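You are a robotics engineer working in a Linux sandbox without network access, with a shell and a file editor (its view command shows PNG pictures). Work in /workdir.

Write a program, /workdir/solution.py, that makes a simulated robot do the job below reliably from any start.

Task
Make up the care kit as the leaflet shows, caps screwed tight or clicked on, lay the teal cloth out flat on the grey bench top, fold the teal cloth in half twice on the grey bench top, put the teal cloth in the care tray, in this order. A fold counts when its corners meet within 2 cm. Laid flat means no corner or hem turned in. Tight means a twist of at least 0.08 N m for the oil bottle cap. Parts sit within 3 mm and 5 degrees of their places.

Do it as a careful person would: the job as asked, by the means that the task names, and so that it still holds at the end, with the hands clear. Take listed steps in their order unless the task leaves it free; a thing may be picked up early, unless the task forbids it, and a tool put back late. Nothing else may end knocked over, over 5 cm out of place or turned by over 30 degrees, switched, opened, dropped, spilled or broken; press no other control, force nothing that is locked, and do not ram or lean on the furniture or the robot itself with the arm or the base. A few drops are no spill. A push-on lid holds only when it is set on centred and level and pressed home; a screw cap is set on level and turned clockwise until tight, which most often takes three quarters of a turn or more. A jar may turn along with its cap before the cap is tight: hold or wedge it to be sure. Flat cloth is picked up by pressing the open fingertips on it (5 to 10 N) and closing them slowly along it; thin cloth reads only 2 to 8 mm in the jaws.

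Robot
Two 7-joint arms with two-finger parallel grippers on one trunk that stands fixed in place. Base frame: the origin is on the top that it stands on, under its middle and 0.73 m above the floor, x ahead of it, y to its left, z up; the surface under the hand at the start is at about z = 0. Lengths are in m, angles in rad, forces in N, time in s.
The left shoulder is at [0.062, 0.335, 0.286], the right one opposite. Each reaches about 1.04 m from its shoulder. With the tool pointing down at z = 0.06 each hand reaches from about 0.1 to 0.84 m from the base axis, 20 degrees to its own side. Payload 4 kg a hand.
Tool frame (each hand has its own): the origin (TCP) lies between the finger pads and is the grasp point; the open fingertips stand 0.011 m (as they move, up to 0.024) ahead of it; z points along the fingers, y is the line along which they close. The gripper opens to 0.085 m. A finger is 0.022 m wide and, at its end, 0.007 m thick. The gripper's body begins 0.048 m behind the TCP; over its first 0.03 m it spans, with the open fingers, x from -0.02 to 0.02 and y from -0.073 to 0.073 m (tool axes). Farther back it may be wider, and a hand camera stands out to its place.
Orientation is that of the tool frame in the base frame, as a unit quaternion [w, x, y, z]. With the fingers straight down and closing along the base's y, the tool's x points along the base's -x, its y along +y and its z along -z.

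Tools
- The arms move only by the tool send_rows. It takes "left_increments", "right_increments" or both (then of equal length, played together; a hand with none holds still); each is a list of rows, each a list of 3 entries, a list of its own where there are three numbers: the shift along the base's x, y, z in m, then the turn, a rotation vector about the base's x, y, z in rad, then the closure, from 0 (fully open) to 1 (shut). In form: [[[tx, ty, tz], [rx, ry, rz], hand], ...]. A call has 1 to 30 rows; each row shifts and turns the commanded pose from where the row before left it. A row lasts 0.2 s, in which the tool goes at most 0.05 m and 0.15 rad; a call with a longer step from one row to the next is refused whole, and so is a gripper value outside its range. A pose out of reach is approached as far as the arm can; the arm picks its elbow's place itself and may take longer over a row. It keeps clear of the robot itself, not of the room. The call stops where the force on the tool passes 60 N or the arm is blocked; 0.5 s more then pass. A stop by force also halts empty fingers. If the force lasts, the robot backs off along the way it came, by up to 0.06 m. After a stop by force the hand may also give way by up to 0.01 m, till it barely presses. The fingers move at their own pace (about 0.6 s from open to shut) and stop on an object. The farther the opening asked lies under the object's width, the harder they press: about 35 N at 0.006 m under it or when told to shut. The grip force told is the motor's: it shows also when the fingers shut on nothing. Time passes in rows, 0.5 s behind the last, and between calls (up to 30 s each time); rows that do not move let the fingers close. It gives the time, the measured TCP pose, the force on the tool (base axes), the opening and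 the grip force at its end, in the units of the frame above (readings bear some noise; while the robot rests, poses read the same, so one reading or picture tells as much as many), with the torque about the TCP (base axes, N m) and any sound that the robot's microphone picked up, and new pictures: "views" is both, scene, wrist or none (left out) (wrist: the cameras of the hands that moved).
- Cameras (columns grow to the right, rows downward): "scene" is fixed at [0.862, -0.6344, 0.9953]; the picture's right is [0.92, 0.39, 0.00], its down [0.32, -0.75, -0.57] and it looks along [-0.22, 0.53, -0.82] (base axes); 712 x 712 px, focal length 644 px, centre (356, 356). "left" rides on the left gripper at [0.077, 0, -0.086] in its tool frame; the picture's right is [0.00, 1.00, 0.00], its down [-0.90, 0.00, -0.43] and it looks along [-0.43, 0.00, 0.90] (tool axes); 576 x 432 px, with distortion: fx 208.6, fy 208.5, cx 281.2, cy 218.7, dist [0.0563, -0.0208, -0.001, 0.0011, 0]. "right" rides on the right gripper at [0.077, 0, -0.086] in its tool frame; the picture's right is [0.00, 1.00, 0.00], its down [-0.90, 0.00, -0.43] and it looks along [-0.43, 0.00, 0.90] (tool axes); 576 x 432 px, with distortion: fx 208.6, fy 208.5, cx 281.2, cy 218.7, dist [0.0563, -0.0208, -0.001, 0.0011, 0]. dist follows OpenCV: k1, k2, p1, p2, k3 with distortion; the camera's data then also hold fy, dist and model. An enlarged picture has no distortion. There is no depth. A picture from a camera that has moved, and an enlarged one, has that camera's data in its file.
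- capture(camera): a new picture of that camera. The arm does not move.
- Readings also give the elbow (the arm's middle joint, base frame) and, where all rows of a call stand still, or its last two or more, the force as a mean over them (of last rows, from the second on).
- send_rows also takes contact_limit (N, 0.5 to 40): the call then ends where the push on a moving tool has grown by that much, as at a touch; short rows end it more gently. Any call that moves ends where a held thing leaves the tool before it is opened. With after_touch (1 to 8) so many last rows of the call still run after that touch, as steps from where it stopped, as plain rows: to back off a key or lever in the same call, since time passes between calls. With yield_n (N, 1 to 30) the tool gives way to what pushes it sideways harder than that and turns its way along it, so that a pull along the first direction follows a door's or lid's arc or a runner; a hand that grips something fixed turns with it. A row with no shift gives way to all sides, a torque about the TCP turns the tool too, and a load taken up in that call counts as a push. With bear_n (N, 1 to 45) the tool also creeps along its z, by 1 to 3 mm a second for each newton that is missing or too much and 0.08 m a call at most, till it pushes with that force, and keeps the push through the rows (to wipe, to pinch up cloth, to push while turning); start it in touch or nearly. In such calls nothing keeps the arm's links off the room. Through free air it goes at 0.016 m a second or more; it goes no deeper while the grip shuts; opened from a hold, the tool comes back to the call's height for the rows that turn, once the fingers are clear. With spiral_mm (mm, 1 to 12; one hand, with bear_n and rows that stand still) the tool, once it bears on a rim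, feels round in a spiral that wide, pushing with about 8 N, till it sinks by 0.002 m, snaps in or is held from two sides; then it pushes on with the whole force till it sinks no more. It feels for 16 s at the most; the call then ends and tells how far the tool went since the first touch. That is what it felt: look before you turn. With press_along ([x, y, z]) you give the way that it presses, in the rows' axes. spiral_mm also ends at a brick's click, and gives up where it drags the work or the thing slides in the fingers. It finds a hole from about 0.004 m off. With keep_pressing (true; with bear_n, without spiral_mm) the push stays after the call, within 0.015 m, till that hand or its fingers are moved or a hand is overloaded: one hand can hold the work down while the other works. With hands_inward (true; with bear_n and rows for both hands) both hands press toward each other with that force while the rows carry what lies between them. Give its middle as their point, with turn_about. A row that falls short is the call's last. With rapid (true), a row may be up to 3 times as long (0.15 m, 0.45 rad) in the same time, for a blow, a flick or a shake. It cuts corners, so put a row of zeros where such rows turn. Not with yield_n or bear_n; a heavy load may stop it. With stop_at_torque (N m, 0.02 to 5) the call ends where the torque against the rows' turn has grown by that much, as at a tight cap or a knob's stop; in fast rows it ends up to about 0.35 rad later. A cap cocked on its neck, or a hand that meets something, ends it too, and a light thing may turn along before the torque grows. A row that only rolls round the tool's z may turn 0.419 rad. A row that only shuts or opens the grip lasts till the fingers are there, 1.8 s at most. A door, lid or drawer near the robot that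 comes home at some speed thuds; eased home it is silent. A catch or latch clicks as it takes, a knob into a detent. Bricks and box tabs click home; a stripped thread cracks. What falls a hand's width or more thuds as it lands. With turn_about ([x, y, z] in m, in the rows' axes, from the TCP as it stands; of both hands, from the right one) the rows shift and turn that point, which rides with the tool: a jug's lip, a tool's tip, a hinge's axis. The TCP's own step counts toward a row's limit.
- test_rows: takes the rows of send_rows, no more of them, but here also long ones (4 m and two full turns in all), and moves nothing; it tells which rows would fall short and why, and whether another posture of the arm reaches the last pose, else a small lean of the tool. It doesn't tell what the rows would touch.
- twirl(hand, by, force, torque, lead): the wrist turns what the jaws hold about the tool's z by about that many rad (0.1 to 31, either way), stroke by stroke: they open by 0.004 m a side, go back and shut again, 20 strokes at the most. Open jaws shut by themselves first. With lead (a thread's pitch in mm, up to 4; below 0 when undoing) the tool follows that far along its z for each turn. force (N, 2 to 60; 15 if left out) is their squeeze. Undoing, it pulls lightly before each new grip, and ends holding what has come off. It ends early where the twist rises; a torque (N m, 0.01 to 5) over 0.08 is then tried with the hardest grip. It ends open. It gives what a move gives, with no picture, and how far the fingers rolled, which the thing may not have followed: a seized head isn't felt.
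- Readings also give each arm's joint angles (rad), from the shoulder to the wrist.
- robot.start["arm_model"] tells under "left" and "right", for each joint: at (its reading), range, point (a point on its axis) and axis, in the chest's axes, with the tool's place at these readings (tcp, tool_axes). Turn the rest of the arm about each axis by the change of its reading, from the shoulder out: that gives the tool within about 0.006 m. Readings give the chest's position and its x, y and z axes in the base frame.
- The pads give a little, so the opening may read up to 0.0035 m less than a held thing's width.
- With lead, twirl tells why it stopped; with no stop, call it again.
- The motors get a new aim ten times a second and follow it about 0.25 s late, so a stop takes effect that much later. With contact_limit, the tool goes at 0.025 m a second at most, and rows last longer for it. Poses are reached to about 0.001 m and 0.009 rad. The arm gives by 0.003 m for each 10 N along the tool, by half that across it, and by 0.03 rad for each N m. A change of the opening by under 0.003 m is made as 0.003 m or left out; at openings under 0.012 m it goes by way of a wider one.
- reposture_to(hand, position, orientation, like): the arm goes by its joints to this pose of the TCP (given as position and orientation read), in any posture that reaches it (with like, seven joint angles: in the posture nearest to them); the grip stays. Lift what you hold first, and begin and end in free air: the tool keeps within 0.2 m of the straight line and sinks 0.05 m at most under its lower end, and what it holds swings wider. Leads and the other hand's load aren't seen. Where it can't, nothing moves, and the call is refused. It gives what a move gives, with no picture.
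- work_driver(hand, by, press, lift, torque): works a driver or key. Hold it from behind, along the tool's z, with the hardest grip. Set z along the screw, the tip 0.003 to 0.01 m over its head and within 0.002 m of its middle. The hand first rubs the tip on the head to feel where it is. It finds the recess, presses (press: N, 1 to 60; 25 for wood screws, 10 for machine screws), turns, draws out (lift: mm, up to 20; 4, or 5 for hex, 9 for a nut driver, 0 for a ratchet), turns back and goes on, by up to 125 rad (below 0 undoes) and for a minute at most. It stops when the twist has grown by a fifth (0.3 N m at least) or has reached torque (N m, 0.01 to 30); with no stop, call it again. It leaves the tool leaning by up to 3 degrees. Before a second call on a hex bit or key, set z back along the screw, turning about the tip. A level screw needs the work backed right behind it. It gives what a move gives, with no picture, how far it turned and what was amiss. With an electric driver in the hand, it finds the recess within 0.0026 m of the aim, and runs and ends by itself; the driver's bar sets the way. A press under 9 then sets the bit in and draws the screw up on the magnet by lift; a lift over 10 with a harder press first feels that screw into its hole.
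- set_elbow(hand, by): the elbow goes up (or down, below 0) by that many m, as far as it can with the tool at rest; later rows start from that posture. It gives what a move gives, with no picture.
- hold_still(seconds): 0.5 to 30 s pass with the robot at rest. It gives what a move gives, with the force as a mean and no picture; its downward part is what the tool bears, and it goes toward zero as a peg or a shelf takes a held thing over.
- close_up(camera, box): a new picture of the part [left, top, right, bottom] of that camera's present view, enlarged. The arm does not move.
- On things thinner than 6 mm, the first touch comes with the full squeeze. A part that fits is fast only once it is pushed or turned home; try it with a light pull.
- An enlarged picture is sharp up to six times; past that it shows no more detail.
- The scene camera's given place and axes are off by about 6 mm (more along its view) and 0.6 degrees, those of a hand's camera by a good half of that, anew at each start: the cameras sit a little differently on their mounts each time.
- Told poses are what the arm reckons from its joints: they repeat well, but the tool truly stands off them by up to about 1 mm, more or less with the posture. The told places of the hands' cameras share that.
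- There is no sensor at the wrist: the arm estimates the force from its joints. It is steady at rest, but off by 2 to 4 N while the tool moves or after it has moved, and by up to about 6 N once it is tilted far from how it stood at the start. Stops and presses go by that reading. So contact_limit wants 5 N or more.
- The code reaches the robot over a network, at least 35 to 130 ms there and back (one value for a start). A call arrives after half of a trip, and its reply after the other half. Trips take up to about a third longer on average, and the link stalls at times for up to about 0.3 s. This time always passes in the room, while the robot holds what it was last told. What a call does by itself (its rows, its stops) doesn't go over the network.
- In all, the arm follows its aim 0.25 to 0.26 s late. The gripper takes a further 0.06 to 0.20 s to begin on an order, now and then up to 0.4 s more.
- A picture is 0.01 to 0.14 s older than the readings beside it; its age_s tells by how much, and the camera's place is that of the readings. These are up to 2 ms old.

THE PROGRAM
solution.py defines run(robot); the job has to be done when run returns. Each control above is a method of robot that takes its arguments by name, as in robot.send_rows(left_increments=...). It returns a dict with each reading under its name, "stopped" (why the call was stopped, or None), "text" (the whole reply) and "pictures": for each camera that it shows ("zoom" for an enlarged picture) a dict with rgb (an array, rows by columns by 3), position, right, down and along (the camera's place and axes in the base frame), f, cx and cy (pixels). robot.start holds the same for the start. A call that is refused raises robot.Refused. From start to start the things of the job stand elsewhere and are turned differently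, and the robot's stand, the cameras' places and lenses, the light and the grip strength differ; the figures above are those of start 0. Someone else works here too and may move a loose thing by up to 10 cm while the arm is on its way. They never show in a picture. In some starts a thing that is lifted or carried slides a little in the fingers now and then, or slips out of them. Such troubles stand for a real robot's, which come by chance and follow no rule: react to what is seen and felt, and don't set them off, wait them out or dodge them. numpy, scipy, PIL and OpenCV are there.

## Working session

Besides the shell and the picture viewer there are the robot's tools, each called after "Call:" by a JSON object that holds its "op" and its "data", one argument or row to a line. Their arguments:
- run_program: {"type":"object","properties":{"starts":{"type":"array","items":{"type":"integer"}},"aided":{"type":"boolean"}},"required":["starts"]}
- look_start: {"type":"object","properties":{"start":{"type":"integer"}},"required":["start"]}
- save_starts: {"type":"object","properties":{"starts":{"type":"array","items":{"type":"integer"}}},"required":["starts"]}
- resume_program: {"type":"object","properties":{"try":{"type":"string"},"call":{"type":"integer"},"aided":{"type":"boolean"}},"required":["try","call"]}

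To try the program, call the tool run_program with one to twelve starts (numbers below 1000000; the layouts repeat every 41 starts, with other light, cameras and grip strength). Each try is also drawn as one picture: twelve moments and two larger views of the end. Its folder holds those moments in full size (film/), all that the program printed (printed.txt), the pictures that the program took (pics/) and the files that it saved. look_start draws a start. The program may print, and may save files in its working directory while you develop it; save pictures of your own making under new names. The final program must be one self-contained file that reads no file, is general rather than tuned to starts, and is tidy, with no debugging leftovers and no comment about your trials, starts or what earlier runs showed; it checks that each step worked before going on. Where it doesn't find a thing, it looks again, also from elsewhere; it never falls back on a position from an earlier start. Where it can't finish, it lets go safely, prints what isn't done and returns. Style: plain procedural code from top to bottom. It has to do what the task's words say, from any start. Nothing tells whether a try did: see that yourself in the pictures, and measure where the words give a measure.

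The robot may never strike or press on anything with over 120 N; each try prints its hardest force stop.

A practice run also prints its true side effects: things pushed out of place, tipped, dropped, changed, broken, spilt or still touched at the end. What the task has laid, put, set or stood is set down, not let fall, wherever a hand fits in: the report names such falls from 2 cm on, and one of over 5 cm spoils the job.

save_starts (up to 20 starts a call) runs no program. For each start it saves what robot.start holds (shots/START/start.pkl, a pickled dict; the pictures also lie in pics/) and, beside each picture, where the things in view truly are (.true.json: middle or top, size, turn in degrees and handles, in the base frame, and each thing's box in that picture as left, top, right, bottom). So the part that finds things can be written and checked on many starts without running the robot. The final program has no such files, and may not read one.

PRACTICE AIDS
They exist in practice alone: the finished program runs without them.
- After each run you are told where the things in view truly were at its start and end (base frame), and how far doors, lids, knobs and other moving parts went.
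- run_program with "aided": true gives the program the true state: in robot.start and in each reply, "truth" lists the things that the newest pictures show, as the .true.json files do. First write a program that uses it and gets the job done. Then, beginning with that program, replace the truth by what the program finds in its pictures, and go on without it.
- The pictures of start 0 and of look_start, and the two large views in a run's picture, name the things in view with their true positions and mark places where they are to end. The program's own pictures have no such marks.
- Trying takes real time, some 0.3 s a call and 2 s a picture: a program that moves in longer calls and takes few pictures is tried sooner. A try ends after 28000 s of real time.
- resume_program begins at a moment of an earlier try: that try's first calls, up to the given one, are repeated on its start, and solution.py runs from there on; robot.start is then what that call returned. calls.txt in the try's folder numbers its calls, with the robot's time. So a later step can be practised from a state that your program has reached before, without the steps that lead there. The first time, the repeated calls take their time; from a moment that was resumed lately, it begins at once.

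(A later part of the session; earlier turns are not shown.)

```bash
cd /workdir && cat src/c_cloth.py
```

```text
# ---------------------------------------------------------------- seeing the cloth

CLOTH = 0.293
EDGE = 0.739


def free_middle():
    """The middle of the bench between the leaflet, the front edge and the tray."""
    c, R = S["tray"]
    return vec(0.548, min(-0.03, (c + np.vstack(TRAY_PIECES) @ R.T)[:, 1].min() - 0.19), 0)


def outline(v, centre, z):
    """The cloth's outline, counterclockwise with a point every millimetre."""
    mask, _ = plan_view(v, centre, 0.45, z, image=tinted(v, "cloth"))
    mask = cv2.morphologyEx((mask > 0.5).astype(np.uint8), cv2.MORPH_CLOSE, np.ones((5, 5), np.uint8))
    contours, _ = cv2.findContours(mask, cv2.RETR_EXTERNAL, cv2.CHAIN_APPROX_NONE)
    if not contours or max(map(cv2.contourArea, contours)) < 3000:
        return None
    P = (max(contours, key=cv2.contourArea)[:, 0, ::-1] + 0.5) * 0.001 - 0.45 + centre[:2]
    P = ndimage.gaussian_filter1d(P if spread(P) > 0 else P[::-1], 1.2, axis=0, mode="wrap")
    way = np.r_[0, np.cumsum(np.linalg.norm(np.roll(P, -1, 0) - P, axis=1))]
    steps = np.arange(0, way[-1], 0.001)
    S["dbg"] = v
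    return np.column_stack([np.interp(steps, way[:-1], P[:, 0]), np.interp(steps, way[:-1], P[:, 1]), 0 * steps])


def spread(P):
    """The share of the open cloth's area that an outline encloses."""
    return float(np.sum(P[:, 0] * np.roll(P[:, 1], -1) - P[:, 1] * np.roll(P[:, 0], -1))) / 2 / CLOTH ** 2


def part_hands():
    """Takes each hand to its own side, one at a time; by the joints where the straight way is barred."""
    for h in ("right", "left", "right"):
        if not done(go(h, vec(0.45, 0.45 * SIDE_OF[h], 0.33), down(-np.pi))):
            by_joints(h)


def look_at_cloth(centre=None, z=0.003):
    """The outline from above; looks again from elsewhere while the cloth is not wholly in view."""
    centre = free_middle() if centre is None else centre
    for shift in (0.25, -0.15, 0.4, 0):
        p = hand_for_eye("left", vec(min(centre[0] + 0.05, 0.605), centre[1], 0.43), down(-np.pi))
        legs = ({h: (at(S[h]["p"], max(S[h]["p"][2], 0.2)), None, OPEN) for h in HANDS},
                {"left": (p, leaned("left", p, down(-np.pi), span=0.7)), "right": (vec(0.42, -0.45, 0.28), down(-np.pi))})
        if not done(move(*legs)):
            part_hands()
            move(legs[1])
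        v = snap("left", centre, 0.29, 0.0)
        P = outline(v, centre, z)
        if P is not None and in_picture(v, project(v, P), 6).all():
            return P
        centre = free_middle() + shift * EY if P is None else P.mean(0)
    raise Failed("the cloth was not found")


def turning(P, reach):
    before, after = P - np.roll(P, reach, 0), np.roll(P, -reach, 0) - P
    return np.arctan2(np.cross(before, after)[:, 2], (before * after).sum(1))


def vertices(P):
    turn = turning(P, 10) + turning(P, 22)
    return np.flatnonzero((turn == ndimage.maximum_filter1d(turn, 31, mode="wrap")) & (turn > 1.1))


def inward(P, i):
    return unit(unit(P[i - 40] - P[i]) + unit(P[(i + 40) % len(P)] - P[i]))


def four_sides(P):
    """Fits four straight sides to an outline. Gives their corners, counterclockwise, and how far it strays from them."""
    u = heading(np.radians(cv2.minAreaRect((P[:, :2] * 1000).astype(np.float32))[2]))
    w = np.cross(EZ, u)
    ends = [int(np.argmax(P @ d)) for d in (u + w, w - u, -u - w, u - w)]
    normals, offsets = [], []
    for i, j in zip(ends, ends[1:] + ends[:1]):
        side = P[(i + np.arange((j - i) % len(P) + 2)) % len(P), :2]
        dx, dy, x, y = cv2.fitLine((1000 * side).astype(np.float32), cv2.DIST_L1, 0, 0.01, 0.01)[:, 0]
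        normal = vec(dy, -dx) * np.sign(vec(dx, dy) @ (side[-1] - side[0]))
        normals.append(normal)
        offsets.append(normal @ vec(x, y) / 1000)
    normals, offsets = np.array(normals), np.array(offsets)
    K = np.array([at(np.linalg.lstsq(normals[[k - 1, k]], offsets[[k - 1, k]], rcond=None)[0], 0) for k in range(4)])
    return K, float(abs((P[:, :2] @ normals.T - offsets).max(1)).max())


def sides_of(K):
    return np.linalg.norm(np.roll(K, -1, 0) - K, axis=1)


def lies_flat(P, slack):
    """Whether the outline has the open cloth's sides and corners, but for so much."""
    K, stray = four_sides(P)
    cut = np.linalg.norm(P[:, None] - K, axis=2).min(0)
    trace("FLAT", slack, spread(P), sides_of(K), cut, stray)
    return sides_of(K).min() > CLOTH - 0.004 - slack and cut.max() < 0.75 * slack and stray < 0.005 + 0.5 * slack


def lies_folded(P, length, width):
    """Whether the outline is a clean oblong of this size: a layer that lies askew would stick out of it."""
    K, stray = four_sides(P)
    over = np.sort(sides_of(K)) - (width, width, length, length)
    trace("FOLDED", spread(P), over, stray, np.linalg.norm(P[:, None] - K, axis=2).min(0))
    return -0.014 < over.min() and over.max() < 0.013 and stray < 0.009


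def hems(P, trailing):
    """Scored pairs of the outline's vertices, the likeliest ends of a hem first: sharp, square, a hem apart and trailing."""
    found, corners = [], vertices(P)
    sharp, skew = np.minimum(turning(P, 8), 1.4), abs(turning(P, 20) - 1.5)
    behind = ((P @ trailing).max() - P @ trailing) / np.ptp(P @ trailing)
    for i, j in itertools.permutations(corners, 2):
        run = (i + np.arange((j - i) % len(P) + 1)) % len(P)
        if 0.13 < norm(P[j] - P[i]) < CLOTH + 0.015 and len(run) < 420:
            bulge = np.ptp(P[run] @ np.cross(EZ, unit(P[j] - P[i])))
            passed = sum(max(0, sharp[k] - 0.8) for k in corners if k in run[1:-1])
            score = 1.9 * sharp[[i, j]].min() - 0.8 * skew[[i, j]].sum() - 1.4 * behind[[i, j]].min() - 17 * bulge
            found.append((score - 0.01 * abs(len(run) - 1000 * CLOTH) - 0.4 * passed, i, j))
    return [hem for hem in sorted(found, reverse=True) if hem[0] > -1.5]


def well_on(P, p, step, closing, bite):
    """Steps on from p till both fingertips stand on the cloth; gives that place and the line to close along."""
    contour = (1000 * P[:, :2]).astype(np.float32)

    def depth(q):
        fingers = [1000 * (q + side * closing * (bite / 2 + 0.0035))[:2] for side in (-1, 1)]
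        return min(7, *(cv2.pointPolygonTest(contour, tuple(finger), True) for finger in fingers))
    return max((p + t * step for t in np.arange(0, 0.055, 0.001)), key=depth), closing


# ---------------------------------------------------------------- handling the cloth

def tips(h):
    return S[h]["p"] + reach_of_tips(S[h]["gap"]) * S[h]["R"][:, 2]


def holds(h):
    return 0.0006 < S[h]["gap"] < 0.02


def yaw_range(h, p):
    """The yaws that the last wrist joint allows at p, with some room."""
    middle = bearing(p - shoulder(h)) - np.pi * SIDE_OF[h]
    return middle - 2.72, middle + 2.72


def tips_at(h, p, yaw, gap=0.0, lean=0 * EZ, level=True):
    """The pose with the fingertips at p, leaned as asked and as the reach needs; level keeps the fingers at one height."""
    R = rot(lean) @ down(np.clip(yaw, *yaw_range(h, p)))
    R = leaned(h, p + 0.02 * EZ, R, R[:, 1] if level else None, 0.675)
    return p + EZ * 0.011 * abs(R[2, 0]) - reach_of_tips(gap) * R[:, 2], R, gap


def easy_yaw(h, p, closing, turn=0.0, later=None, outward=0 * EZ):
    """Of the two yaws that close the fingers along a line, the one that suits the wrist now and after a turn."""
    def cost(yaw):
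        over = [abs(a - np.clip(a, *yaw_range(h, q))) for a, q in ((yaw, p), (yaw + turn, p if later is None else later))]
        return 2 * over[0] + over[1] + heading(yaw) @ outward
    return min(bearing(closing) + np.pi * np.arange(-3.5, 4), key=cost)


def making_way(h, out, yaw, splay=0.0):
    """A lean round the closing line that splays a hand from its fellow, and takes the nearer one out of the other arm's way."""
    across = heading(yaw + np.pi / 2)
    return across * ((np.cross(EZ, out) * splay - 0.3 * SIDE_OF[h] * EX * min(out[0], 0) ** 2) @ across)


def fits(poses):
    """Whether hands in these poses are over the bench, in reach and clear of the things and of each other."""
    points = [p + 0.005 * EZ + hand_points(gap) @ R.T for p, R, gap in poses.values()]
    if len(points) == 2 and np.linalg.norm(points[0][:, None] - points[1], axis=2).min() < 0.02:
        return False
    if max(hand[:12, 0].max() for hand in points) > EDGE:
        return False
    return room(np.vstack(points), ["bench"]) > 0.006 and all(arm_span(h, p, R) < 0.695 for h, (p, R, _) in poses.items())


def arms_apart(poses):
    """How far, seen from above, either wrist keeps from the other arm."""
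    wrists = {h: p - 0.31 * R[:, 2] for h, (p, R, _) in poses.items()}
    return min(np.linalg.norm((np.linspace(shoulder(h), wrists[h], 40) - wrists[other])[:, :2], axis=1).min()
               for h, other in (HANDS, HANDS[::-1]))


def lean_of(poses):
    return max(np.arccos(-R[2, 2]) for _, R, _ in poses.values())


def handy(poses):
    """Whether both hands can work the cloth in these poses: about upright, and with their arms apart."""
    return lean_of(poses) < 0.45 and arms_apart(poses) > 0.095 and fits(poses)


def way_onto(poses):
    """Legs that turn the hands while they are high and well apart, and then set them down."""
    return [{h: (p + vec(0, 0.08 * SIDE_OF[h], 0.17), R, gap) for h, (p, R, gap) in poses.items()},
            {h: (p + 0.07 * EZ, R, gap) for h, (p, R, gap) in poses.items()}, poses]


def lift_off(hands):
    move({h: (S[h]["p"] + 0.08 * EZ,) for h in hands}, {h: (S[h]["p"] + vec(0, 0.05 * SIDE_OF[h], 0.19),) for h in hands})


def unpinch(slides, gap):
    """Opens the fingers while they press and slide, so that they smooth the pleats out, and lifts off."""
    move({**{h: () for h in slides}, "rows": 2},
         {**{h: (S[h]["p"] + slide, None, gap) for h, slide in slides.items()}, "rows": round(gap / 0.008), "ease": True},
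         {"rows": 1}, bear_n=5)
    lift_off(slides)


def pinch(poses, slides, force=7):
    """Presses the open fingers on the cloth, shuts them slowly as the hands slide, and lets go unless each then holds."""
    if not done(move(*way_onto(poses))):
        return False
    bite = max(gap for _, _, gap in poses.values())
    steps = [{h: (p + slides[h] * (1 - gap / bite), None, gap) for h, (p, _, _) in poses.items()}
             for gap in (*np.linspace(bite, 0.015, round(bite / 0.006 - 1.5)), 0)]
    move({"rows": 3}, *steps, {"rows": 2}, bear_n=force)
    pressed = {h: (S[h]["p"] + 0.002 * EZ,) for h in poses}
    move({h: (S[h]["p"] + 0.014 * EZ,) for h in poses}, {"rows": 1})
    trace("GAPS", [S[h]["gap"] for h in poses], [S[h]["force"] for h in poses], bite, force)
    if all(map(holds, poses)):
        return True
    move(pressed)
    unpinch({h: -slide for h, slide in slides.items()}, bite)
    return False


def laying(way, end, length, run_up=0.056):
    """A way to lay so much hanging cloth down, and the pinches' path for it as points and speeds."""
    steps = ((length + run_up, length + 0.026, 0.12), (length - 0.03 + run_up / 2, length - 0.029, 0.24),
             (0.045 + run_up / 7, 0.042, 0.18), (0.013, 0.012, 0.14) if length < 0.2 else (-0.002, 0.026, 0.14), (0, 0, 0.05))
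    return way, [(end - back * way + z * EZ, speed) for back, z, speed in steps]


def scraping(y):
    """As laying, but the trailing hem is drawn over the bench's front edge, which turns its curled corners out."""
    steps = ((-0.089, 0.29, 0.15), (0.026, 0.29, 0.12), (0.026, 0.205, 0.12), (-0.119, 0.186, 0.2), (-0.184, 0.123, 0.2),
             (-0.219, 0.045, 0.2), (-0.326, 0.03, 0.14), (-0.324, 0.004, 0.05))
    return -EX, [(vec(EDGE + x, y, z), speed) for x, z, speed in steps]


def grip_pose(stroke, h, p, turn=0.0, gap=0.0, level=True):
    yaw = stroke["yaws"][h] + turn
    lean = making_way(h, SIDE_OF[h] * heading(stroke["line"] + turn), yaw, stroke["splay"])
    return tips_at(h, p, yaw, gap, lean + stroke["tilt"] * np.cross(EZ, rot(EZ * turn) @ stroke["closings"][h]), level)


def abreast(stroke, middle, share=1.0, speed=0.18):
    """A leg that brings the two pinches either side of middle, with a share of the stroke's turn made."""
    turn, level = share * stroke["turn"], share == 0 or middle[2] < 0.04 and stroke["presses"]
    half = heading(stroke["line"] + turn) * stroke["span"] / 2
    return {"speed": speed, **{h: grip_pose(stroke, h, middle + side * half, turn, 0.0, level) for h, side in SIDE_OF.items()}}


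def plan_stroke(holds_on, goals, bite, z=0.003, sided=False, presses=False, tilt=0.0):
    """Plans to pinch the cloth with both hands and lay it down elsewhere, the pinched edge leading.

    holds_on: choices of two grips, each a point and the line to close along, and of the side that is to lead.
    goals: choices of the way to lay it, with the path. sided: the inner fingers stay put as the outer ones close.
    presses: the fingers are to press as they open again. tilt: the outer fingers stand lower, beside the cloth.
    """
    strokes = []
    for (grips, outer), order, (way, path) in itertools.product(holds_on, (1, -1), goals):
        ends, closings = zip(*grips[::order])
        line, span = np.pi / 2 + wrap(bearing(ends[0] - ends[1]) - np.pi / 2), norm(ends[0] - ends[1])
        outer = heading(line + np.pi / 2) * np.sign(outer @ heading(line + np.pi / 2))
        turn = wrap(bearing(way) - bearing(outer))
        if max(abs(line - np.pi / 2), abs(line + turn - np.pi / 2)) > 2.05:
            continue
        stroke = dict(line=line, turn=turn, way=way, path=path, bite=bite, presses=presses, tilt=tilt,
                      splay=0.09 * (span < 0.17), closings={}, yaws={}, poses={})
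        for h, p, closing in zip(HANDS, ends, closings):
            out = SIDE_OF[h] * heading(line)
            later = path[-1][0] + rot(EZ * turn) @ out * span / 2
            stroke["closings"][h] = -closing if closing @ out < -0.3 else closing
            stroke["yaws"][h] = easy_yaw(h, p, closing, turn, later, out * (4 if stroke["splay"] else 0.1))
            stroke["poses"][h] = grip_pose(stroke, h, p + z * EZ, gap=bite)
        gathered = sum(abs(closing @ heading(line)) for closing in closings) * bite / 2
        share = sided * min(1, max(span - 0.156, 0.002) / (gathered + 1e-6))
        stroke["slides"] = {h: -share * closing * bite / 2 for h, closing in stroke["closings"].items()}
        stroke.update(start=(sum(ends) + sum(stroke["slides"].values())) / 2, gathered=gathered,
                      span=max(span - gathered, min(span, 0.157)) - 0.004)
        if handy(stroke["poses"]):
            lean, apart = lean_of(stroke["poses"]), arms_apart(stroke["poses"])
            strokes.append((abs(turn) + 3 * lean + 0.5 * abs(line + turn - np.pi / 2) + 20 * max(0, 0.15 - apart), stroke))
    for cost, stroke in sorted(strokes, key=lambda s: s[0]):
        marks = [abreast(stroke, at(p, max(p[2], 0.055))) for p, _ in (stroke["path"][1], stroke["path"][-1])]
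        if reachable(*way_onto(stroke["poses"]), abreast(stroke, at(stroke["start"], 0.15), 0), *marks):
            trace("STROKE", cost, np.degrees([stroke["line"], stroke["turn"], *stroke["yaws"].values()]).round(), stroke["span"], stroke["way"], len(stroke["path"]))
            return stroke
    if strokes:
        trace("NOSTROKE", len(strokes))
    return None


def pull_taut(stroke, limit):
    """Draws the hands slowly apart, up to a span or till the cloth is taut, and leaves it just so."""
    for _ in range(4):
        span = norm(tips("left") - tips("right"))
        if span > limit - 0.004 or not all(map(holds, HANDS)):
            break
        before = S["right"]["force"][1] - S["left"]["force"][1]
        rows = int((limit - span) / 0.004) + 1
        move({**{h: (S[h]["p"] + side * EY * (limit - span) / 2,) for h, side in SIDE_OF.items()}, "rows": rows}, contact_limit=3.5)
        if S["right"]["force"][1] - S["left"]["force"][1] > max(before + 2, 3):
            span = norm(tips("left") - tips("right")) - 0.008
            break
    trace("SPAN", stroke["span"], limit, span, S["left"]["force"], S["right"]["force"])
    stroke["span"] = span


def put_down(stroke, back):
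    """Ends a stroke that went wrong, where it began or where it was to end, with both hands empty."""
    trace("PUTDOWN", back)
    middle = (tips("left") + tips("right")) / 2
    if back or middle[2] < 0.17 and norm((middle - stroke["start"])[:2]) < 0.015:
        legs = [abreast(stroke, at(stroke["start"], z), 0) for z in (max(middle[2], 0.15 * back), 0.012)]
    else:
        legs = [abreast(stroke, stroke["path"][-1][0] + 0.012 * EZ)]
    any(done(move(*legs)) for _ in range(3))
    move({h: (None, None, stroke["bite"]) for h in HANDS})
    lift_off(HANDS)


def lift_and_lay(stroke, limit=0.0, over=0.0):
    """Lifts what is pinched, widens it up to a limit and lays it along the stroke's path; tells whether that went through."""
    start, (first, speed), (end, _) = stroke["start"], stroke["path"][0], stroke["path"][-1]
    midway = at(end + 0.55 * (first - end), first[2] + over)
    legs = [abreast(stroke, at(start, z), 0, 0.15) for z in (0.03, min(midway[2], 0.15))]
    legs += [abreast(stroke, at(start + t * (midway - start), midway[2]), t) for t in (0.33, 0.67, 1)]
    if done(move(*legs)) and all(map(holds, HANDS)):
        if limit > stroke["span"]:
            pull_taut(stroke, limit)
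        if done(move(abreast(stroke, first, 1, speed), {"rows": 3})) and all(map(holds, HANDS)):
            trace("stage", "hang", at(first, first[2] / 2), first[2] / 2 + 0.1)
            if done(move(*[abreast(stroke, p, 1, speed) for p, speed in stroke["path"][1:]])):
                S["trailing"] = -stroke["way"]
                trace("stage", "laid", end - 0.08 * stroke["way"], 0.2)
                return True
    put_down(stroke, over > 0)
    return False


# ---------------------------------------------------------------- opening, folding and stowing the cloth

def smooth_out(P):
    """Presses on two corners at a time and draws them apart, as long as a side or a diagonal is short."""
    tried = []
    for _ in range(6):
        K = four_sides(P)[0]
        C = P[np.linalg.norm(P[:, None] - K, axis=2).argmin(0)]
        if not lies_flat(P, 0.036) or np.linalg.norm(C - K, axis=1).max() > 0.012:
            break
        pulls = [(CLOTH - norm(C[k] - C[k - 1]), k, k - 1) for k in range(4)]
        pulls += [((norm(K[k + 1] - K[k - 1]) - norm(K[k] - K[k + 2])) / 2, k, k + 2) for k in (0, 1)]
        for short, i, j in sorted(pulls, reverse=True):
            mark = np.r_[K[i] + K[j], abs(K[i] - K[j]), 0.3 * np.sign(np.prod((K[i] - K[j])[:2])) * (j - i == 2)]
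            if short < 0.006:
                return P
            if sum(norm(mark - other) < 0.1 for other in tried) > (short > 0.012):
                continue
            tried.append(mark)
            poses, outs = smoothing_poses(*(C[k] + 0.02 * unit(K.mean(0) - K[k]) for k in (i, j)))
            trace("SMOOTH", short, i, j, bool(poses))
            if poses and done(move(*way_onto(poses))):
                pull = min(short, 0.03) / 2 + 0.004 * (j - i != 2)
                move({"rows": 2}, {**{h: (S[h]["p"] + out * pull,) for h, out in outs.items()}, "speed": 0.025}, bear_n=5)
                lift_off(HANDS)
                P = look_at_cloth()
                show(P, [], "smoothed")
                break
        else:
            break
    return P


def smoothing_poses(a, b):
    """Shut fingers on two points, and for each hand the way out from the other."""
    for ends in sorted(((a, b), (b, a)), key=lambda ends: (ends[1] - ends[0]) @ vec(-0.3 * np.sign(a[1] + b[1]), 1, 0)):
        outs = {h: side * unit(ends[0] - ends[1]) for h, side in SIDE_OF.items()}
        yaws = {h: easy_yaw(h, p, outs[h]) for h, p in zip(HANDS, ends)}
        poses = {h: tips_at(h, p + 0.003 * EZ, yaws[h], 0.0, making_way(h, outs[h], yaws[h])) for h, p in zip(HANDS, ends)}
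        if outs["left"][1] > -0.45 and handy(poses) and reachable(*way_onto(poses)):
            return poses, outs
    return None, None


def by_one_hand(P, attempt):
    """Hangs the cloth from one of the points that stick out farthest, and draws it out on the free bench."""
    points = sorted(vertices(P), key=lambda k: -norm(P[k] - P.mean(0)) + 0.3 * P[k, 1] + 0.03 * np.sin(attempt * k))
    for k, h in itertools.product([*points, *range(0, len(P), 50)], HANDS[::-1]):
        p, closing = well_on(P, P[k], inward(P, k), inward(P, k), 0.052)
        poses = {h: tips_at(h, at(p, 0.003 + 0.008 * in_compartment(p)), easy_yaw(h, p, closing), 0.052)}
        if fits(poses):
            break
    else:
        raise Failed("there is no way to take the cloth")
    show(P, [p], "one")
    if h == "right":
        go("left", vec(0.4, 0.55, 0.33))
    if pinch(poses, {h: 0 * EZ}):
        middle, yaw = free_middle() - 0.02 * EX, yaw_of(S[h]["R"])
        yaw = easy_yaw(h, p, S[h]["R"][:, 1], outward=-9 * heading(yaw))
        first, last = (0.17, -0.24) if h == "right" else (-0.2, 0.12)
        move({h: (at(S[h]["p"], 0.25),), "speed": 0.18},
             {h: tips_at(h, middle + vec(0, first, 0.38), yaw, level=False), "speed": 0.18},
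             {h: tips_at(h, middle + vec(0, last, 0.015), yaw, level=False), "speed": 0.18})
        go(h, gap=0.04)
        lift_off([h])
        S["trailing"] = -SIDE_OF[h] * EY


def by_the_ends(P, bite):
    """Grips on the far ends of a heap. One keeps well beside the corner there, so that the two flaps hang unequal."""
    few = np.arange(0, len(P), 4)
    far = np.linalg.norm(P[few, None] - P[few], axis=2)
    i, j = sorted(few[list(np.unravel_index(np.argmax(far), far.shape))], key=lambda k: P[k] @ S["trailing"])
    tip = np.argmax(turning(P, 8) * (np.linalg.norm(P - P[j], axis=1) < 0.08))
    beside = np.argmax(np.linalg.norm(P - P[i], axis=1) * (np.linalg.norm(P - P[tip], axis=1) > 0.07))
    head = well_on(P, P[i], inward(P, i), -inward(P, i), bite)
    goals = [laying(way, free_middle() + 0.098 * way + vec(0, -0.04, 0.004), 0.262, 0.046) for way in (EX, -EX)]
    for k in (beside, j) if turning(P, 8)[tip] > 0.95 else (j,):
        along = unit(P[(k + 20) % len(P)] - P[k - 20])
        into = np.cross(EZ, along)
        for closing in (along, -into) if turning(P, 20)[k] < 0.8 else (-into, along):
            grips = [head, well_on(P, P[k] + 0.015 * into, into, closing, bite)]
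            yield [(grips, side * np.cross(P[k] - P[i], EZ)) for side in (1, -1)], goals


def by_a_hem(P, bite, skip):
    """Grips on the ends of the likeliest hems, best closing along the hem and laid over the bench's edge."""
    middle, found, options = free_middle(), hems(P, S["trailing"])[:4], []
    goals = (scraping(middle[1]), 0), (laying(EX, middle + vec(0.133, 0, 0.004), 0.262), 0.4 if spread(P) > 0.7 else 0.1)
    for rank, (score, i, j) in enumerate(found):
        u = unit(P[j] - P[i])
        w = np.cross(EZ, u)
        ends = [((well_on(P, P[k] + 0.015 * w, d, -d, bite), 0), (well_on(P, P[k] + 0.015 * d, w, -w, bite), 0.25))
                for k, d in ((i, u), (j, -u))]
        for choice in itertools.product(*ends, goals):
            (a, b, goal), costs = zip(*choice)
            options.append((sum(costs) - score + 9 * (rank < skip % len(found)), [([a, b], -w)], [goal]))
    return [option[1:] for option in sorted(options, key=lambda option: option[0])]


def open_cloth():
    """Lifts and lays the cloth by its likeliest hem till it lies flat; gives its outline then."""
    heaped, best, stale, misses = True, 0.0, 0, 0
    for attempt in range(28):
        P = look_at_cloth()
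        if lies_flat(P, 0.036):
            show(P, [], "near")
            P = smooth_out(P)
            if lies_flat(P, 0.008 + 0.001 * min(stale, 3) + 0.001 * max(0, stale - 7)):
                return P
        area = spread(P)
        if not misses:
            best, stale = (area, 0) if area > best + 0.06 else (best, stale + 1)
        heaped = heaped and area < 0.45 or area < 0.25
        bite = 0.052 if heaped else 0.04 + 0.006 * min(misses, 2)
        choices = by_the_ends(P, bite) if heaped else by_a_hem(P, bite, misses // 2)
        strokes = (plan_stroke(*choice, bite, sided=True, presses=True) for choice in choices)
        stroke = None if stale > 1 + 2 * (best > 0.7) and area < 0.68 or misses > 3 else next(filter(None, strokes), None)
        if not stroke:
            by_one_hand(P, attempt)
            heaped, best, stale, misses = True, 0.0, 0, 0
            continue
        show(P, [p for p, _, _ in stroke["poses"].values()], "ends" if heaped else "hem" if stroke["way"][0] > 0 else "scr")
        if not pinch(stroke["poses"], stroke["slides"]):
            misses += 1
            continue
        limit = CLOTH - 0.03 - 1.75 * stroke["gathered"] if area > 0.7 else 0.3
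        stroke["span"] = max(min(0.155, stroke["span"]), min(stroke["span"], limit))
        if lift_and_lay(stroke, limit):
            unpinch({h: rot(EZ * stroke["turn"]) @ d * (bite / 2 + 0.006) for h, d in stroke["closings"].items()}, bite)
        heaped, misses = False, 0
    raise Failed("the cloth would not lie flat")
```

```bash
cd /workdir && cat src/a_core.py src/z_dev.py
```

```text
import itertools

import numpy as np
import cv2
from scipy import ndimage
from scipy.optimize import least_squares
from scipy.spatial.transform import Rotation

HANDS = ("left", "right")
EX, EY, EZ = np.eye(3)
OPEN = 0.085
SIDE_OF = {"left": 1, "right": -1}
S = {}


class Failed(Exception):
    """A step could not be done."""


# ---------------------------------------------------------------- geometry

def vec(*a):
    return np.array(a, float)


def norm(v):
    return float(np.linalg.norm(v))


def unit(v):
    return np.asarray(v, float) / max(norm(v), 1e-12)


def rot(v):
    return cv2.Rodrigues(np.array(v, float))[0]


def rotvec(R):
    return Rotation.from_matrix(R).as_rotvec()


def wrap(a):
    return (a + np.pi) % (2 * np.pi) - np.pi


def heading(a):
    return vec(np.cos(a), np.sin(a), 0)


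def bearing(v):
    return float(np.arctan2(v[1], v[0]))


def at(p, z):
    return vec(p[0], p[1], z)


def frame(z, y):
    """Axes (as columns) with the given z and with y as near to the given one as can be."""
    z = unit(z)
    x = unit(np.cross(y, z))
    return np.column_stack([x, np.cross(z, x), z])


def down(yaw, lean=0.0):
    """Tool pointing down, its camera looking along the heading yaw; lean swings the fingers that way."""
    return frame(-EZ * np.cos(lean) + heading(yaw) * np.sin(lean), heading(yaw + np.pi / 2))


def yaw_of(R):
    return bearing(R[:, 1]) - np.pi / 2


# ---------------------------------------------------------------- motion

def note(reply):
    """Keeps the readings of a reply, and what was heard."""
    S["heard"] += " ".join(line for line in reply.get("text", "").split("\n") if line.startswith("heard"))
    for h in HANDS:
        if h + "_position" in reply:
            w, x, y, z = reply[h + "_orientation"]
            S[h].update(p=vec(*reply[h + "_position"]), R=Rotation.from_quat([x, y, z, w]).as_matrix(),
                        gap=reply[h + "_finger_gap"], force=vec(*reply[h + "_contact_force"]),
                        q=vec(*reply[h + "_joint angles"]), squeeze=reply[h + "_grip_force"], elbow=vec(*reply[h + "_elbow"]))
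    return reply


def resync(h):
    """Takes the measured pose as the commanded one."""
    S[h].update(aim=S[h]["p"].copy(), aim_R=S[h]["R"].copy())


def begin(robot):
    S.update(robot=robot, first=robot.start, left={}, right={}, scene={}, things={}, placed=[], held=None, heard="")
    note(robot.start)
    for h in HANDS:
        S[h]["grip"] = closure(S[h]["gap"])
        resync(h)


def closure(gap):
    return float(np.clip(1 - gap / OPEN, 0, 1))


def reach_of_tips(gap):
    """How far the fingertips stand ahead of the TCP."""
    return 0.024 - 0.013 * (gap / OPEN) ** 2.6


def shoulder(h):
    return vec(0.06, 0.33 * SIDE_OF[h], 0.286)


def turn_between(h, p0, R0, roll, p1, R1):
    """Splits a turn into a swing of the tool's z and a roll round it that the last wrist joint allows."""
    axis = np.cross(R0[:, 2], R1[:, 2])
    swing = unit(axis) * np.arctan2(norm(axis), R0[:, 2] @ R1[:, 2])
    twist = float(rotvec((rot(swing) @ R0).T @ R1)[2])
    swept = wrap(bearing(p1 - 0.31 * R1[:, 2] - shoulder(h)) - bearing(p0 - 0.31 * R0[:, 2] - shoulder(h)))
    ends = [(roll + SIDE_OF[h] * (t + swept), t) for t in (twist, twist - 2 * np.pi, twist + 2 * np.pi)]
    end, twist = min(ends, key=lambda e: 20 * max(0, abs(e[0]) - 3.0) + abs(e[1]))
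    return swing, twist, end


def roll_along(h, poses):
    """The largest angle of the last wrist joint, and all its turning, on a way through these poses."""
    p, R, roll = S[h]["aim"], S[h]["aim_R"], S[h]["q"][6]
    most, turns = 0.0, []
    for p1, R1 in poses:
        _, twist, roll = turn_between(h, p, R, roll, p1, R1)
        p, R, most = p1, R1, max(most, abs(roll))
        turns.append(abs(twist))
    return most, turns


def arm_span(h, p, R):
    """From the shoulder to the wrist."""
    return norm(p - 0.31 * R[:, 2] - shoulder(h))


def leaned(h, p, R, axis=None, span=0.69):
    """The axes R, leaned no more than it takes to reach p with a bent elbow."""
    if axis is None:
        axis = unit(np.cross(p - shoulder(h), EZ))
    options = [rot(axis * a) @ R for a in sorted(np.radians(np.arange(-40, 41, 2)), key=abs)]
    return min(options, key=lambda option: max(arm_span(h, p, option), span))


def rows_for(legs, coarse=False):
    """Poses for legs such as {"left": (position, axes, gap), "speed": m a second}; None keeps what is.

    With "direct" a hand rolls the short way whatever its wrist's angle; with "ease" its fingers move by degrees.
    """
    hands = [h for h in HANDS if any(h in leg for leg in legs)]
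    state = {h: [S[h]["aim"], S[h]["aim_R"], S[h]["grip"], S[h]["q"][6]] for h in hands}
    poses = {h: [] for h in hands}
    for leg in legs:
        parts, n = {}, leg.get("rows", 1)
        for h in hands:
            p0, R0, g0, roll = state[h]
            p1, R1, gap = (tuple(leg.get(h, ())) + (None,) * 3)[:3]
            p1, R1 = (p0 if p1 is None else vec(*p1)), (R0 if R1 is None else R1)
            g1 = g0 if gap is None else closure(gap)
            swing, twist, roll = turn_between(h, p0, R0, 0.0 if leg.get("direct") else roll, p1, R1)
            n = max(n, norm(p1 - p0) / (0.2 * leg.get("speed", 0.24)), np.hypot(norm(swing), twist) / 0.147)
            parts[h], state[h] = (p0, p1, R0, swing, twist, g0, g1), [p1, R1, g1, roll]
        n = int(np.ceil(min(n / 6, 4) if coarse else n - 1e-6))
        for h, (p0, p1, R0, swing, twist, g0, g1) in parts.items():
            for t in np.arange(1, n + 1) / n:
                g = g0 + t * (g1 - g0) if leg.get("ease") else g1
                poses[h].append((p0 + t * (p1 - p0), rot(t * swing) @ R0 @ rot(EZ * t * twist), g))
    return poses


def increments(poses):
    rows = {}
    for h, path in poses.items():
        before = [(S[h]["aim"], S[h]["aim_R"], 0)] + path
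        rows[h + "_increments"] = [[(p - p0).tolist(), rotvec(R @ R0.T).tolist(), float(np.clip(g, 0, 1))]
                                   for (p0, R0, _), (p, R, g) in zip(before, path)]
    return rows


def reachable(*legs):
    try:
        text = S["robot"].test_rows(**increments(rows_for(legs, coarse=True)))["text"]
    except S["robot"].Refused as refusal:
        text = "fall short " + str(refusal)
    trace("test", text)
    return "fall short" not in text


def miss(h):
    """How far the hand is from its commanded pose, a turn counting as the way it makes 0.15 m off."""
    return max(norm(S[h]["p"] - S[h]["aim"]), 0.15 * norm(rotvec(S[h]["R"] @ S[h]["aim_R"].T)))


def move(*legs, **options):
    """Plays the legs one after the other; gives the last reply, with "done" if nothing stopped them."""
    poses = rows_for(legs)
    count = len(next(iter(poses.values())))
    for first in range(0, count, 30):
        part = {h: path[first:first + 30] for h, path in poses.items()}
        reply = note(S["robot"].send_rows(**increments(part), **options))
        for h, path in part.items():
            S[h].update(zip(("aim", "aim_R", "grip"), path[-1]))
        if not reply["stopped"] and "bear_n" not in options and max(map(miss, part)) > 0.003:
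            reply = note(S["robot"].send_rows(**increments({h: path[-1:] for h, path in part.items()})))
        reply["done"] = not reply["stopped"] and ("bear_n" in options or max(map(miss, part)) < 0.014)
        trace("move", reply, poses)
        for h in part:
            if reply["stopped"] or "bear_n" in options or (miss(h) > 0.002 and norm(S[h]["force"]) < 8):
                resync(h)
        if not reply["done"]:
            break
    return reply


def done(reply):
    return reply["done"]


def go(h, p=None, R=None, gap=None, speed=0.24, **options):
    return move({h: (p, R, gap), "speed": speed}, **options)


# ---------------------------------------------------------------- pictures

def view_of(camera, pic):
    """A picture with its camera's place, corrected by what is known of the mount."""
    v = dict(rgb=pic["rgb"], camera=camera, f=pic["f"], fy=pic.get("fy", pic["f"]), cx=pic["cx"], cy=pic["cy"],
             dist=pic.get("dist"), told_p=vec(*pic["position"]),
             told_R=Rotation.from_matrix(np.column_stack([pic["right"], pic["down"], pic["along"]])).as_matrix())
    if camera in HANDS:
        v.update(tcp=S[camera]["p"].copy(), tool=S[camera]["R"].copy(), gap=S[camera]["gap"])
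    return mounted(v, S[camera].get("mount", np.zeros(6)))


def mounted(v, mount):
    return dict(v, p=v["told_p"] + v["told_R"] @ mount[:3], R=v["told_R"] @ rot(mount[3:]))


def project(v, points):
    q = (np.asarray(points, float) - v["p"]) @ v["R"]
    z = np.maximum(q[..., 2], 1e-3)
    x, y = q[..., 0] / z, q[..., 1] / z
    if v["dist"] is not None:
        k1, k2, p1, p2, _ = v["dist"]
        r2 = np.minimum(x * x + y * y, 3.0)
        s = 1 + k1 * r2 + k2 * r2 * r2
        x, y = x * s + 2 * p1 * x * y + p2 * (r2 + 2 * x * x), y * s + p1 * (r2 + 2 * y * y) + 2 * p2 * x * y
    return np.stack([v["f"] * x + v["cx"] - 0.5, v["fy"] * y + v["cy"] - 0.5], -1)


def ray(v, pixel):
    return unit(v["R"] @ vec((pixel[0] + 0.5 - v["cx"]) / v["f"], (pixel[1] + 0.5 - v["cy"]) / v["fy"], 1))


def camera_now(camera):
    """The camera's whole view as it stands now, without a picture."""
    first = S["first"]
    v = view_of(camera, first["pictures"][camera])
    if camera in HANDS:
        w, x, y, z = first[camera + "_orientation"]
        turn = S[camera]["R"] @ Rotation.from_quat([x, y, z, w]).as_matrix().T
        v["told_p"] = S[camera]["p"] + turn @ (v["told_p"] - vec(*first[camera + "_position"]))
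        v["told_R"] = turn @ v["told_R"]
    return mounted(v, np.zeros(6))


def snap(camera, centre, radius, height=None):
    """An enlarged picture of a ball round centre, or of a drum of that half height."""
    v = camera_now(camera)
    if height is None:
        across = frame(centre - v["p"], v["R"][:, 1])
        rim = [centre + radius * across @ heading(a) for a in np.arange(12) * np.pi / 6]
    else:
        rim = [centre + radius * heading(a) + EZ * z for a in np.arange(12) * np.pi / 6 for z in (-height, height)]
    uv = project(v, rim)
    size = vec(v["rgb"].shape[1], v["rgb"].shape[0])
    low, high = np.clip(uv.min(0), 0, size), np.clip(uv.max(0), 0, size)
    half = np.minimum(np.maximum((high - low) / 2, size / 12), size / 2)
    middle = np.clip((low + high) / 2, half, size - half)
    box = [int(round(b)) for b in (*(middle - half), *(middle + half))]
    reply = note(S["robot"].close_up(camera=camera, box=box))
    v = view_of(camera, reply["pictures"]["zoom"])
    trace("snap", reply, v)
    return v


def hand_for_eye(h, eye, R):
    """Where the TCP has to be for the hand's camera to be at eye."""
    return vec(*eye) - R @ vec(0.077, 0, -0.086)


def plan_view(v, centre, half, z=0.0, pitch=0.001, image=None):
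    """The picture redrawn on the level z: rows run along x, columns along y. Also gives what was in view."""
    n = int(round(2 * half / pitch))
    steps = (np.arange(n) + 0.5) * pitch - half
    x, y = np.meshgrid(centre[0] + steps, centre[1] + steps, indexing="ij")
    uv = project(v, np.stack([x, y, np.full_like(x, z)], -1)).astype(np.float32)
    image = v["rgb"] if image is None else image
    seen = cv2.remap(np.ones(image.shape[:2], np.uint8), uv[..., 0], uv[..., 1], cv2.INTER_NEAREST) > 0
    return cv2.remap(image, uv[..., 0], uv[..., 1], cv2.INTER_LINEAR), seen

# ---- development helpers
import time, pickle, os
from PIL import Image
T0=time.time(); CNT=[0]; TRUTH={}
def fmt(x):
    if isinstance(x,np.ndarray): return str(np.round(x,4).tolist())
    if isinstance(x,(float,np.floating)): return str(round(float(x),4))
    if isinstance(x,(list,tuple)): return '('+' '.join(fmt(y) for y in x)+')'
    if isinstance(x,dict): return '{'+' '.join(str(k)+':'+fmt(y) for k,y in x.items())+'}'
    return str(x)
def log(*a):
    with open('log.txt','a') as f: f.write(' '.join(fmt(x) for x in a)+'\n')
def keep_truth(reply):
    for t in reply.get('truth') or []:
        TRUTH[t['name']+(' top' if 'top' in t and t['name']=='care tray' else '')]=t
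def trace(kind,*a):
    if kind=='move':
        reply,poses=a; off={h:miss(h)>0.014 for h in poses}
        keep_truth(reply); S['clock']=reply['clock']
        extra=reply['text'].split('chest axes')[1].split('\n',1)[1:]
        log('  mv t=%.1f w=%d'%(reply['clock'],time.time()-T0),*[(h[0],len(poses[h]),S[h]['p'],'e',np.round(1000*(S[h]['p']-S[h]['aim']),1),'gap',S[h]['gap'],S[h]['squeeze'],'F',S[h]['force'],'q7',S[h]['q'][6],'OFF' if off[h] else '') for h in poses],*[e[:400].replace('\n',' ') for e in extra if not e.startswith('stops so far') or reply['stopped']])
    elif kind=='snap':
        reply,v=a
        keep_truth(reply)
        CNT[0]+=1; v['id']=CNT[0]
        ok,buf=cv2.imencode('.png',v['rgb'][...,::-1]); open('v%03d.png'%CNT[0],'wb').write(buf.tobytes())
        pickle.dump(dict({k:x for k,x in v.items() if k!='rgb'},truth=dict(TRUTH)),open('v%03d.pkl'%CNT[0],'wb'))
        log('  snap',CNT[0],v['camera'])
    elif kind=='test':
        if 'every row' not in a[0]: log('  test',a[0][:330].replace('\n',' '))
    elif kind=='found':
        n=a[0]; t=TRUTH.get(TN[n])
        if n not in S['things']: log('NOTFOUND',*a)
        else:
            c,R=S['things'][n]
            log('found',n,a[1],middle_of(n,c,R),'tilt %.1f yaw %.0f'%(np.degrees(np.arccos(min(1,R[2,2]))),np.degrees(bearing(R[:,0]))),*(('err',np.round(1000*(middle_of(n,c,R)-t['centre']),1),t['tilt'],t['yaw']) if t else ()))
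    elif kind=='survey':
        log('SURVEY t=%d'%(time.time()-T0),[(n,np.round(np.array(off_seat(n))*(1000,1000,57),1)) for n in S['placed'][-1:] if n in S['things']])
    elif kind=='stage':
        snap('scene',a[1],a[2]); C=np.array(TRUTH['teal cloth']['own_corners']) if 'teal cloth' in TRUTH else None
        if C is not None: log('STAGE',a[0],CNT[0],np.round(1000*C).astype(int).tolist(),np.round(1000*np.sort([norm(C[i]-C[j]) for i in range(4) for j in range(i)])).astype(int).tolist())
    elif kind=='img':
        Image.fromarray(a[1]).save('d%03d_%s.png'%(CNT[0],a[0]))
    else: log(kind,*a)
IDS={(0.4754, 0.432, 0.3127): 0, (0.3919, 0.5143, 0.3505): 1, (0.4647, 0.5045, 0.2773): 2, (0.3949, 0.3744, 0.3131): 3, (0.4372, 0.4503, 0.3449): 4, (0.4168, 0.3496, 0.292): 5, (0.4627, 0.4927, 0.2627): 6, (0.4794, 0.5658, 0.2987): 7, (0.442, 0.4768, 0.2466): 8, (0.4069, 0.477, 0.3294): 9, (0.4994, 0.4907, 0.326): 10, (0.4241, 0.5352, 0.335): 11, (0.4317, 0.4536, 0.2793): 12, (0.516, 0.4579, 0.2992): 13, (0.4185, 0.4665, 0.3023): 14, (0.4406, 0.4909, 0.2819): 15, (0.4945, 0.5117, 0.2654): 16, (0.4664, 0.5258, 0.2838): 17, (0.2601, 0.7613, 0.2477): 18, (0.4245, 0.4613, 0.2662): 19, (0.4976, 0.4952, 0.251): 20, (0.4447, 0.4432, 0.2562): 21, (0.3929, 0.427, 0.3225): 22, (0.4583, 0.5027, 0.334): 23, (0.4159, 0.4688, 0.2643): 24, (0.4575, 0.5974, 0.2679): 25, (0.4112, 0.4731, 0.278): 26, (0.3949, 0.4362, 0.3239): 27, (0.4059, 0.4524, 0.288): 28, (0.3978, 0.3708, 0.3398): 29}
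def start_id(): return IDS.get(tuple(S["robot"].start["left_position"]),-1)

def dev_begin(robot):
    if 'left_position' not in robot.start or 'right_position' not in robot.start: robot.start.update(robot.hold_still(seconds=0.5))
    begin(robot); keep_truth(robot.start); S['sid']=start_id()
    if not all(c in (robot.start.get('pictures') or {}) for c in ('left','right','scene')):
        pics={}
        for c in ('left','right','scene'):
            r=note(robot.capture(camera=c)); pics[c]=r['pictures'][c]; keep_truth(r)
        S['first']=dict(note(robot.hold_still(seconds=0.5)),pictures=pics)
    for h in HANDS:
        if S[h]['gap']<0.012: S[h]['grip']=1.0
class Enough(Exception): pass
def show(P,marks=(),text=''):
    v=S['dbg']; centre=at(P.mean(0),0); centre=free_middle() if centre[1]<0.15 else centre; half=0.24
    img,_=plan_view(v,centre,half,0.003); img=np.clip(img*(130/max(np.median(img[img>0]),1)),0,255).astype(np.uint8)
    def px(k): q=((vec(*k[:2])-centre[:2]+half)*1000).astype(int); return int(q[1]),int(q[0])
    t=TRUTH.get('teal cloth'); text='%d %s A%.2f'%(S['sid'],text,spread(P))
    for q in P[::6]: cv2.circle(img,px(q),1,(255,255,255),-1)
    if t:
        for i,k in enumerate(t['own_corners']):
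            cv2.circle(img,px(k),4,(255,0,0),2); cv2.putText(img,'%d'%i,(px(k)[0]+5,px(k)[1]),0,0.8,(255,255,0),2)
        C=np.array(t['own_corners']); d=np.sort([norm(C[i]-C[j]) for i in range(4) for j in range(i)])
        log('TRUTH',text,t['lies_open'],t['top_z'],'pairs',np.round(1000*d),t['own_corners']); text+=' o%.2f'%(t['lies_open'])
    for m in marks: cv2.circle(img,px(m),9,(255,255,255),3)
    img=np.ascontiguousarray(img[20:460]); cv2.putText(img,text,(3,435),0,0.9,(255,255,255),2)
    S['shown']=S.get('shown',0)+1
    trace('img','%02d_plan'%S['shown'],img)
    if (S.get('clock',0)>S.get('until',1e9) or time.time()-T0>S.get('wall',1e9)) and text.split()[1] in ('ends','hem','scr','one'): raise Enough()
def drawn(v,name,c,R):
    img=v['rgb'].copy(); P,n=edges_of(name)(c,R,v)
    for u in project(v,c+P@R.T):
        if in_picture(v,u): img[int(round(u[1])),int(round(u[0]))]=(0,255,0)
    return img
TN={OIL:'worktop oil bottle',SOAP:'wood soap bottle',TIN:'beeswax tin',OIL_CAP:'oil bottle cap',SOAP_CAP:'soap bottle cap',LID:'beeswax tin lid'}

def run_no():
    import re
    m=re.findall(r'(\d\d\d)_',os.getcwd()); return int(m[-1]) if m else -1
```

```bash
cd /workdir && cat tmp/el3.py && cat fl.sh && cat mm.py && cat seq.py && cat build.sh
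```

```text
exec(open('/workdir/tmp/el.py').read().split("print('032_3'")[0])
for ys,rolls in (((.04,-.211),ROLLS),((.04,-.064),ROLLS),((.0,-.251),ROLLS),((0,-.104),0)):
    pts=np.column_stack([EDGE+T['x'],ys,(.003,.003)])
    b,s,o=scooping(pts,rolls)
    for h in HANDS:
        print(h,ys,'edge',[round(1000*clear(*l[h],E=.7375),1) for l in b[2:]+s+o[:1]],'span',[round(arm_span(h,*l[h][:2]),3) for l in (b[2],s[0],s[-1])],'ax',[round(l[h][1][0,2],2) for l in (b[2],s[0],s[2],s[-1])],'leaf',min(round(elbow(*l[h][:2])[2],4) for l in b+s) if h=='left' else '')
    # hand-hand
    L=points_of('left',b[2:]+s); R0=points_of('right',s[-1:]); R=points_of('right',b[2:]+s); L0=points_of('left',b[2:])
    print(' apart',np.linalg.norm(L.reshape(-1,1,3)-R0.reshape(-1,3),axis=2).min().round(4),np.linalg.norm(R.reshape(-1,1,3)-L0.reshape(-1,3),axis=2).min().round(4))
    ov,out=folding(pts,pts*(0,1,0)+(.468,0,.013))
    print(' fold leaf',[round(elbow(*l['left'][:2])[2],3) for l in ov],'ax',[round(l['left'][1][0,2],2) for l in ov],[round(l['right'][1][0,2],2) for l in ov])
awk '/TRUTH.* flat /{p=1} /TRUTH.* (ends|hem|scr|one) /{if(p)print substr($0,1,30); p=0} p' runs/$1_start$2/log.txt | grep -E "${3:-^(TRUTH|STAGE|GAPS|CLAMP|EDGE|ELBOW|FOLD|WAYS)|OFF|test|stopped}" | cut -c1-${4:-250}
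import sys,glob,numpy as np,cv2
from PIL import Image
# mm.py RUN size start:a-b start:a,b ...   one row per arg
run=sys.argv[1]; size=int(sys.argv[2]); rows=[]
for arg in sys.argv[3:]:
    s,ids=arg.split(':'); d='/workdir/runs/%s_start%s'%(run,s); ks=[]
    for i in ids.split(','):
        if '-' in i: a,b=map(int,i.split('-')); ks+=list(range(a,b+1))
        else: ks.append(int(i))
    ims=[]
    for k in ks:
        try: im=np.array(Image.open(d+'/v%03d.png'%k).convert('RGB'))
        except Exception: continue
        im=np.clip(im*(120/max(np.median(im),1)),0,255).astype(np.uint8)
        f=size/max(im.shape[:2]); im=cv2.resize(im,None,fx=f,fy=f,interpolation=cv2.INTER_AREA)
        c=np.zeros((size,size,3),np.uint8); c[:im.shape[0],:im.shape[1]]=im[:size,:size]; cv2.putText(c,'%s:%d'%(s,k),(3,16),0,0.55,(255,255,0),2); ims.append(c)
    rows.append(ims)
n=max(map(len,rows))
Image.fromarray(np.vstack([np.hstack(r+[np.zeros_like(r[0])]*(n-len(r))) for r in rows])).save('/workdir/tmp/m.png')
import sys,glob,re
for d in sorted(glob.glob('/workdir/runs/%s_*'%sys.argv[1]),key=lambda d:int(d.split('start')[-1])):
    out=[]
    for l in open(d+'/log.txt'):
        if l.startswith('TRUTH'):
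            w=l.split(); k=w[2]; A=re.search(r' A([\d.]+)',l).group(1)[1:] if re.search(r' A0',l) else '1.0'
            p=[int(float(x)) for x in re.search(r'pairs \[([^\]]*)\]',l).group(1).split(',')]
            if k in('fold','bad1') and float(A)<0.7: out.append('%s%s[%d,%d]'%(k,A,p[0],p[1]))
            elif k in('stow','bad2','end'): out.append('%s%s[%d]'%(k.upper(),A,p[-1]))
            else: out.append({'smoothed':'s','near':'N'}.get(k,k)+A)
        elif l.startswith('PUTDOWN'): out.append('LOST')
        elif l.startswith('GAPS') and re.search(r'GAPS \(([^)]*)\)',l) and min(map(float,re.search(r'GAPS \(([^)]*)\)',l).group(1).split()))<0.0006: out.append('miss')
        elif l.startswith('FAILED'): out.append(l.strip())
    print(d.split('start')[-1]+':',' '.join(out))
#!/bin/bash
cd /workdir; cat src/*.py "$@" > solution.py; python3 -c "import ast;ast.parse(open('solution.py').read())"; wc -l solution.py; date
```

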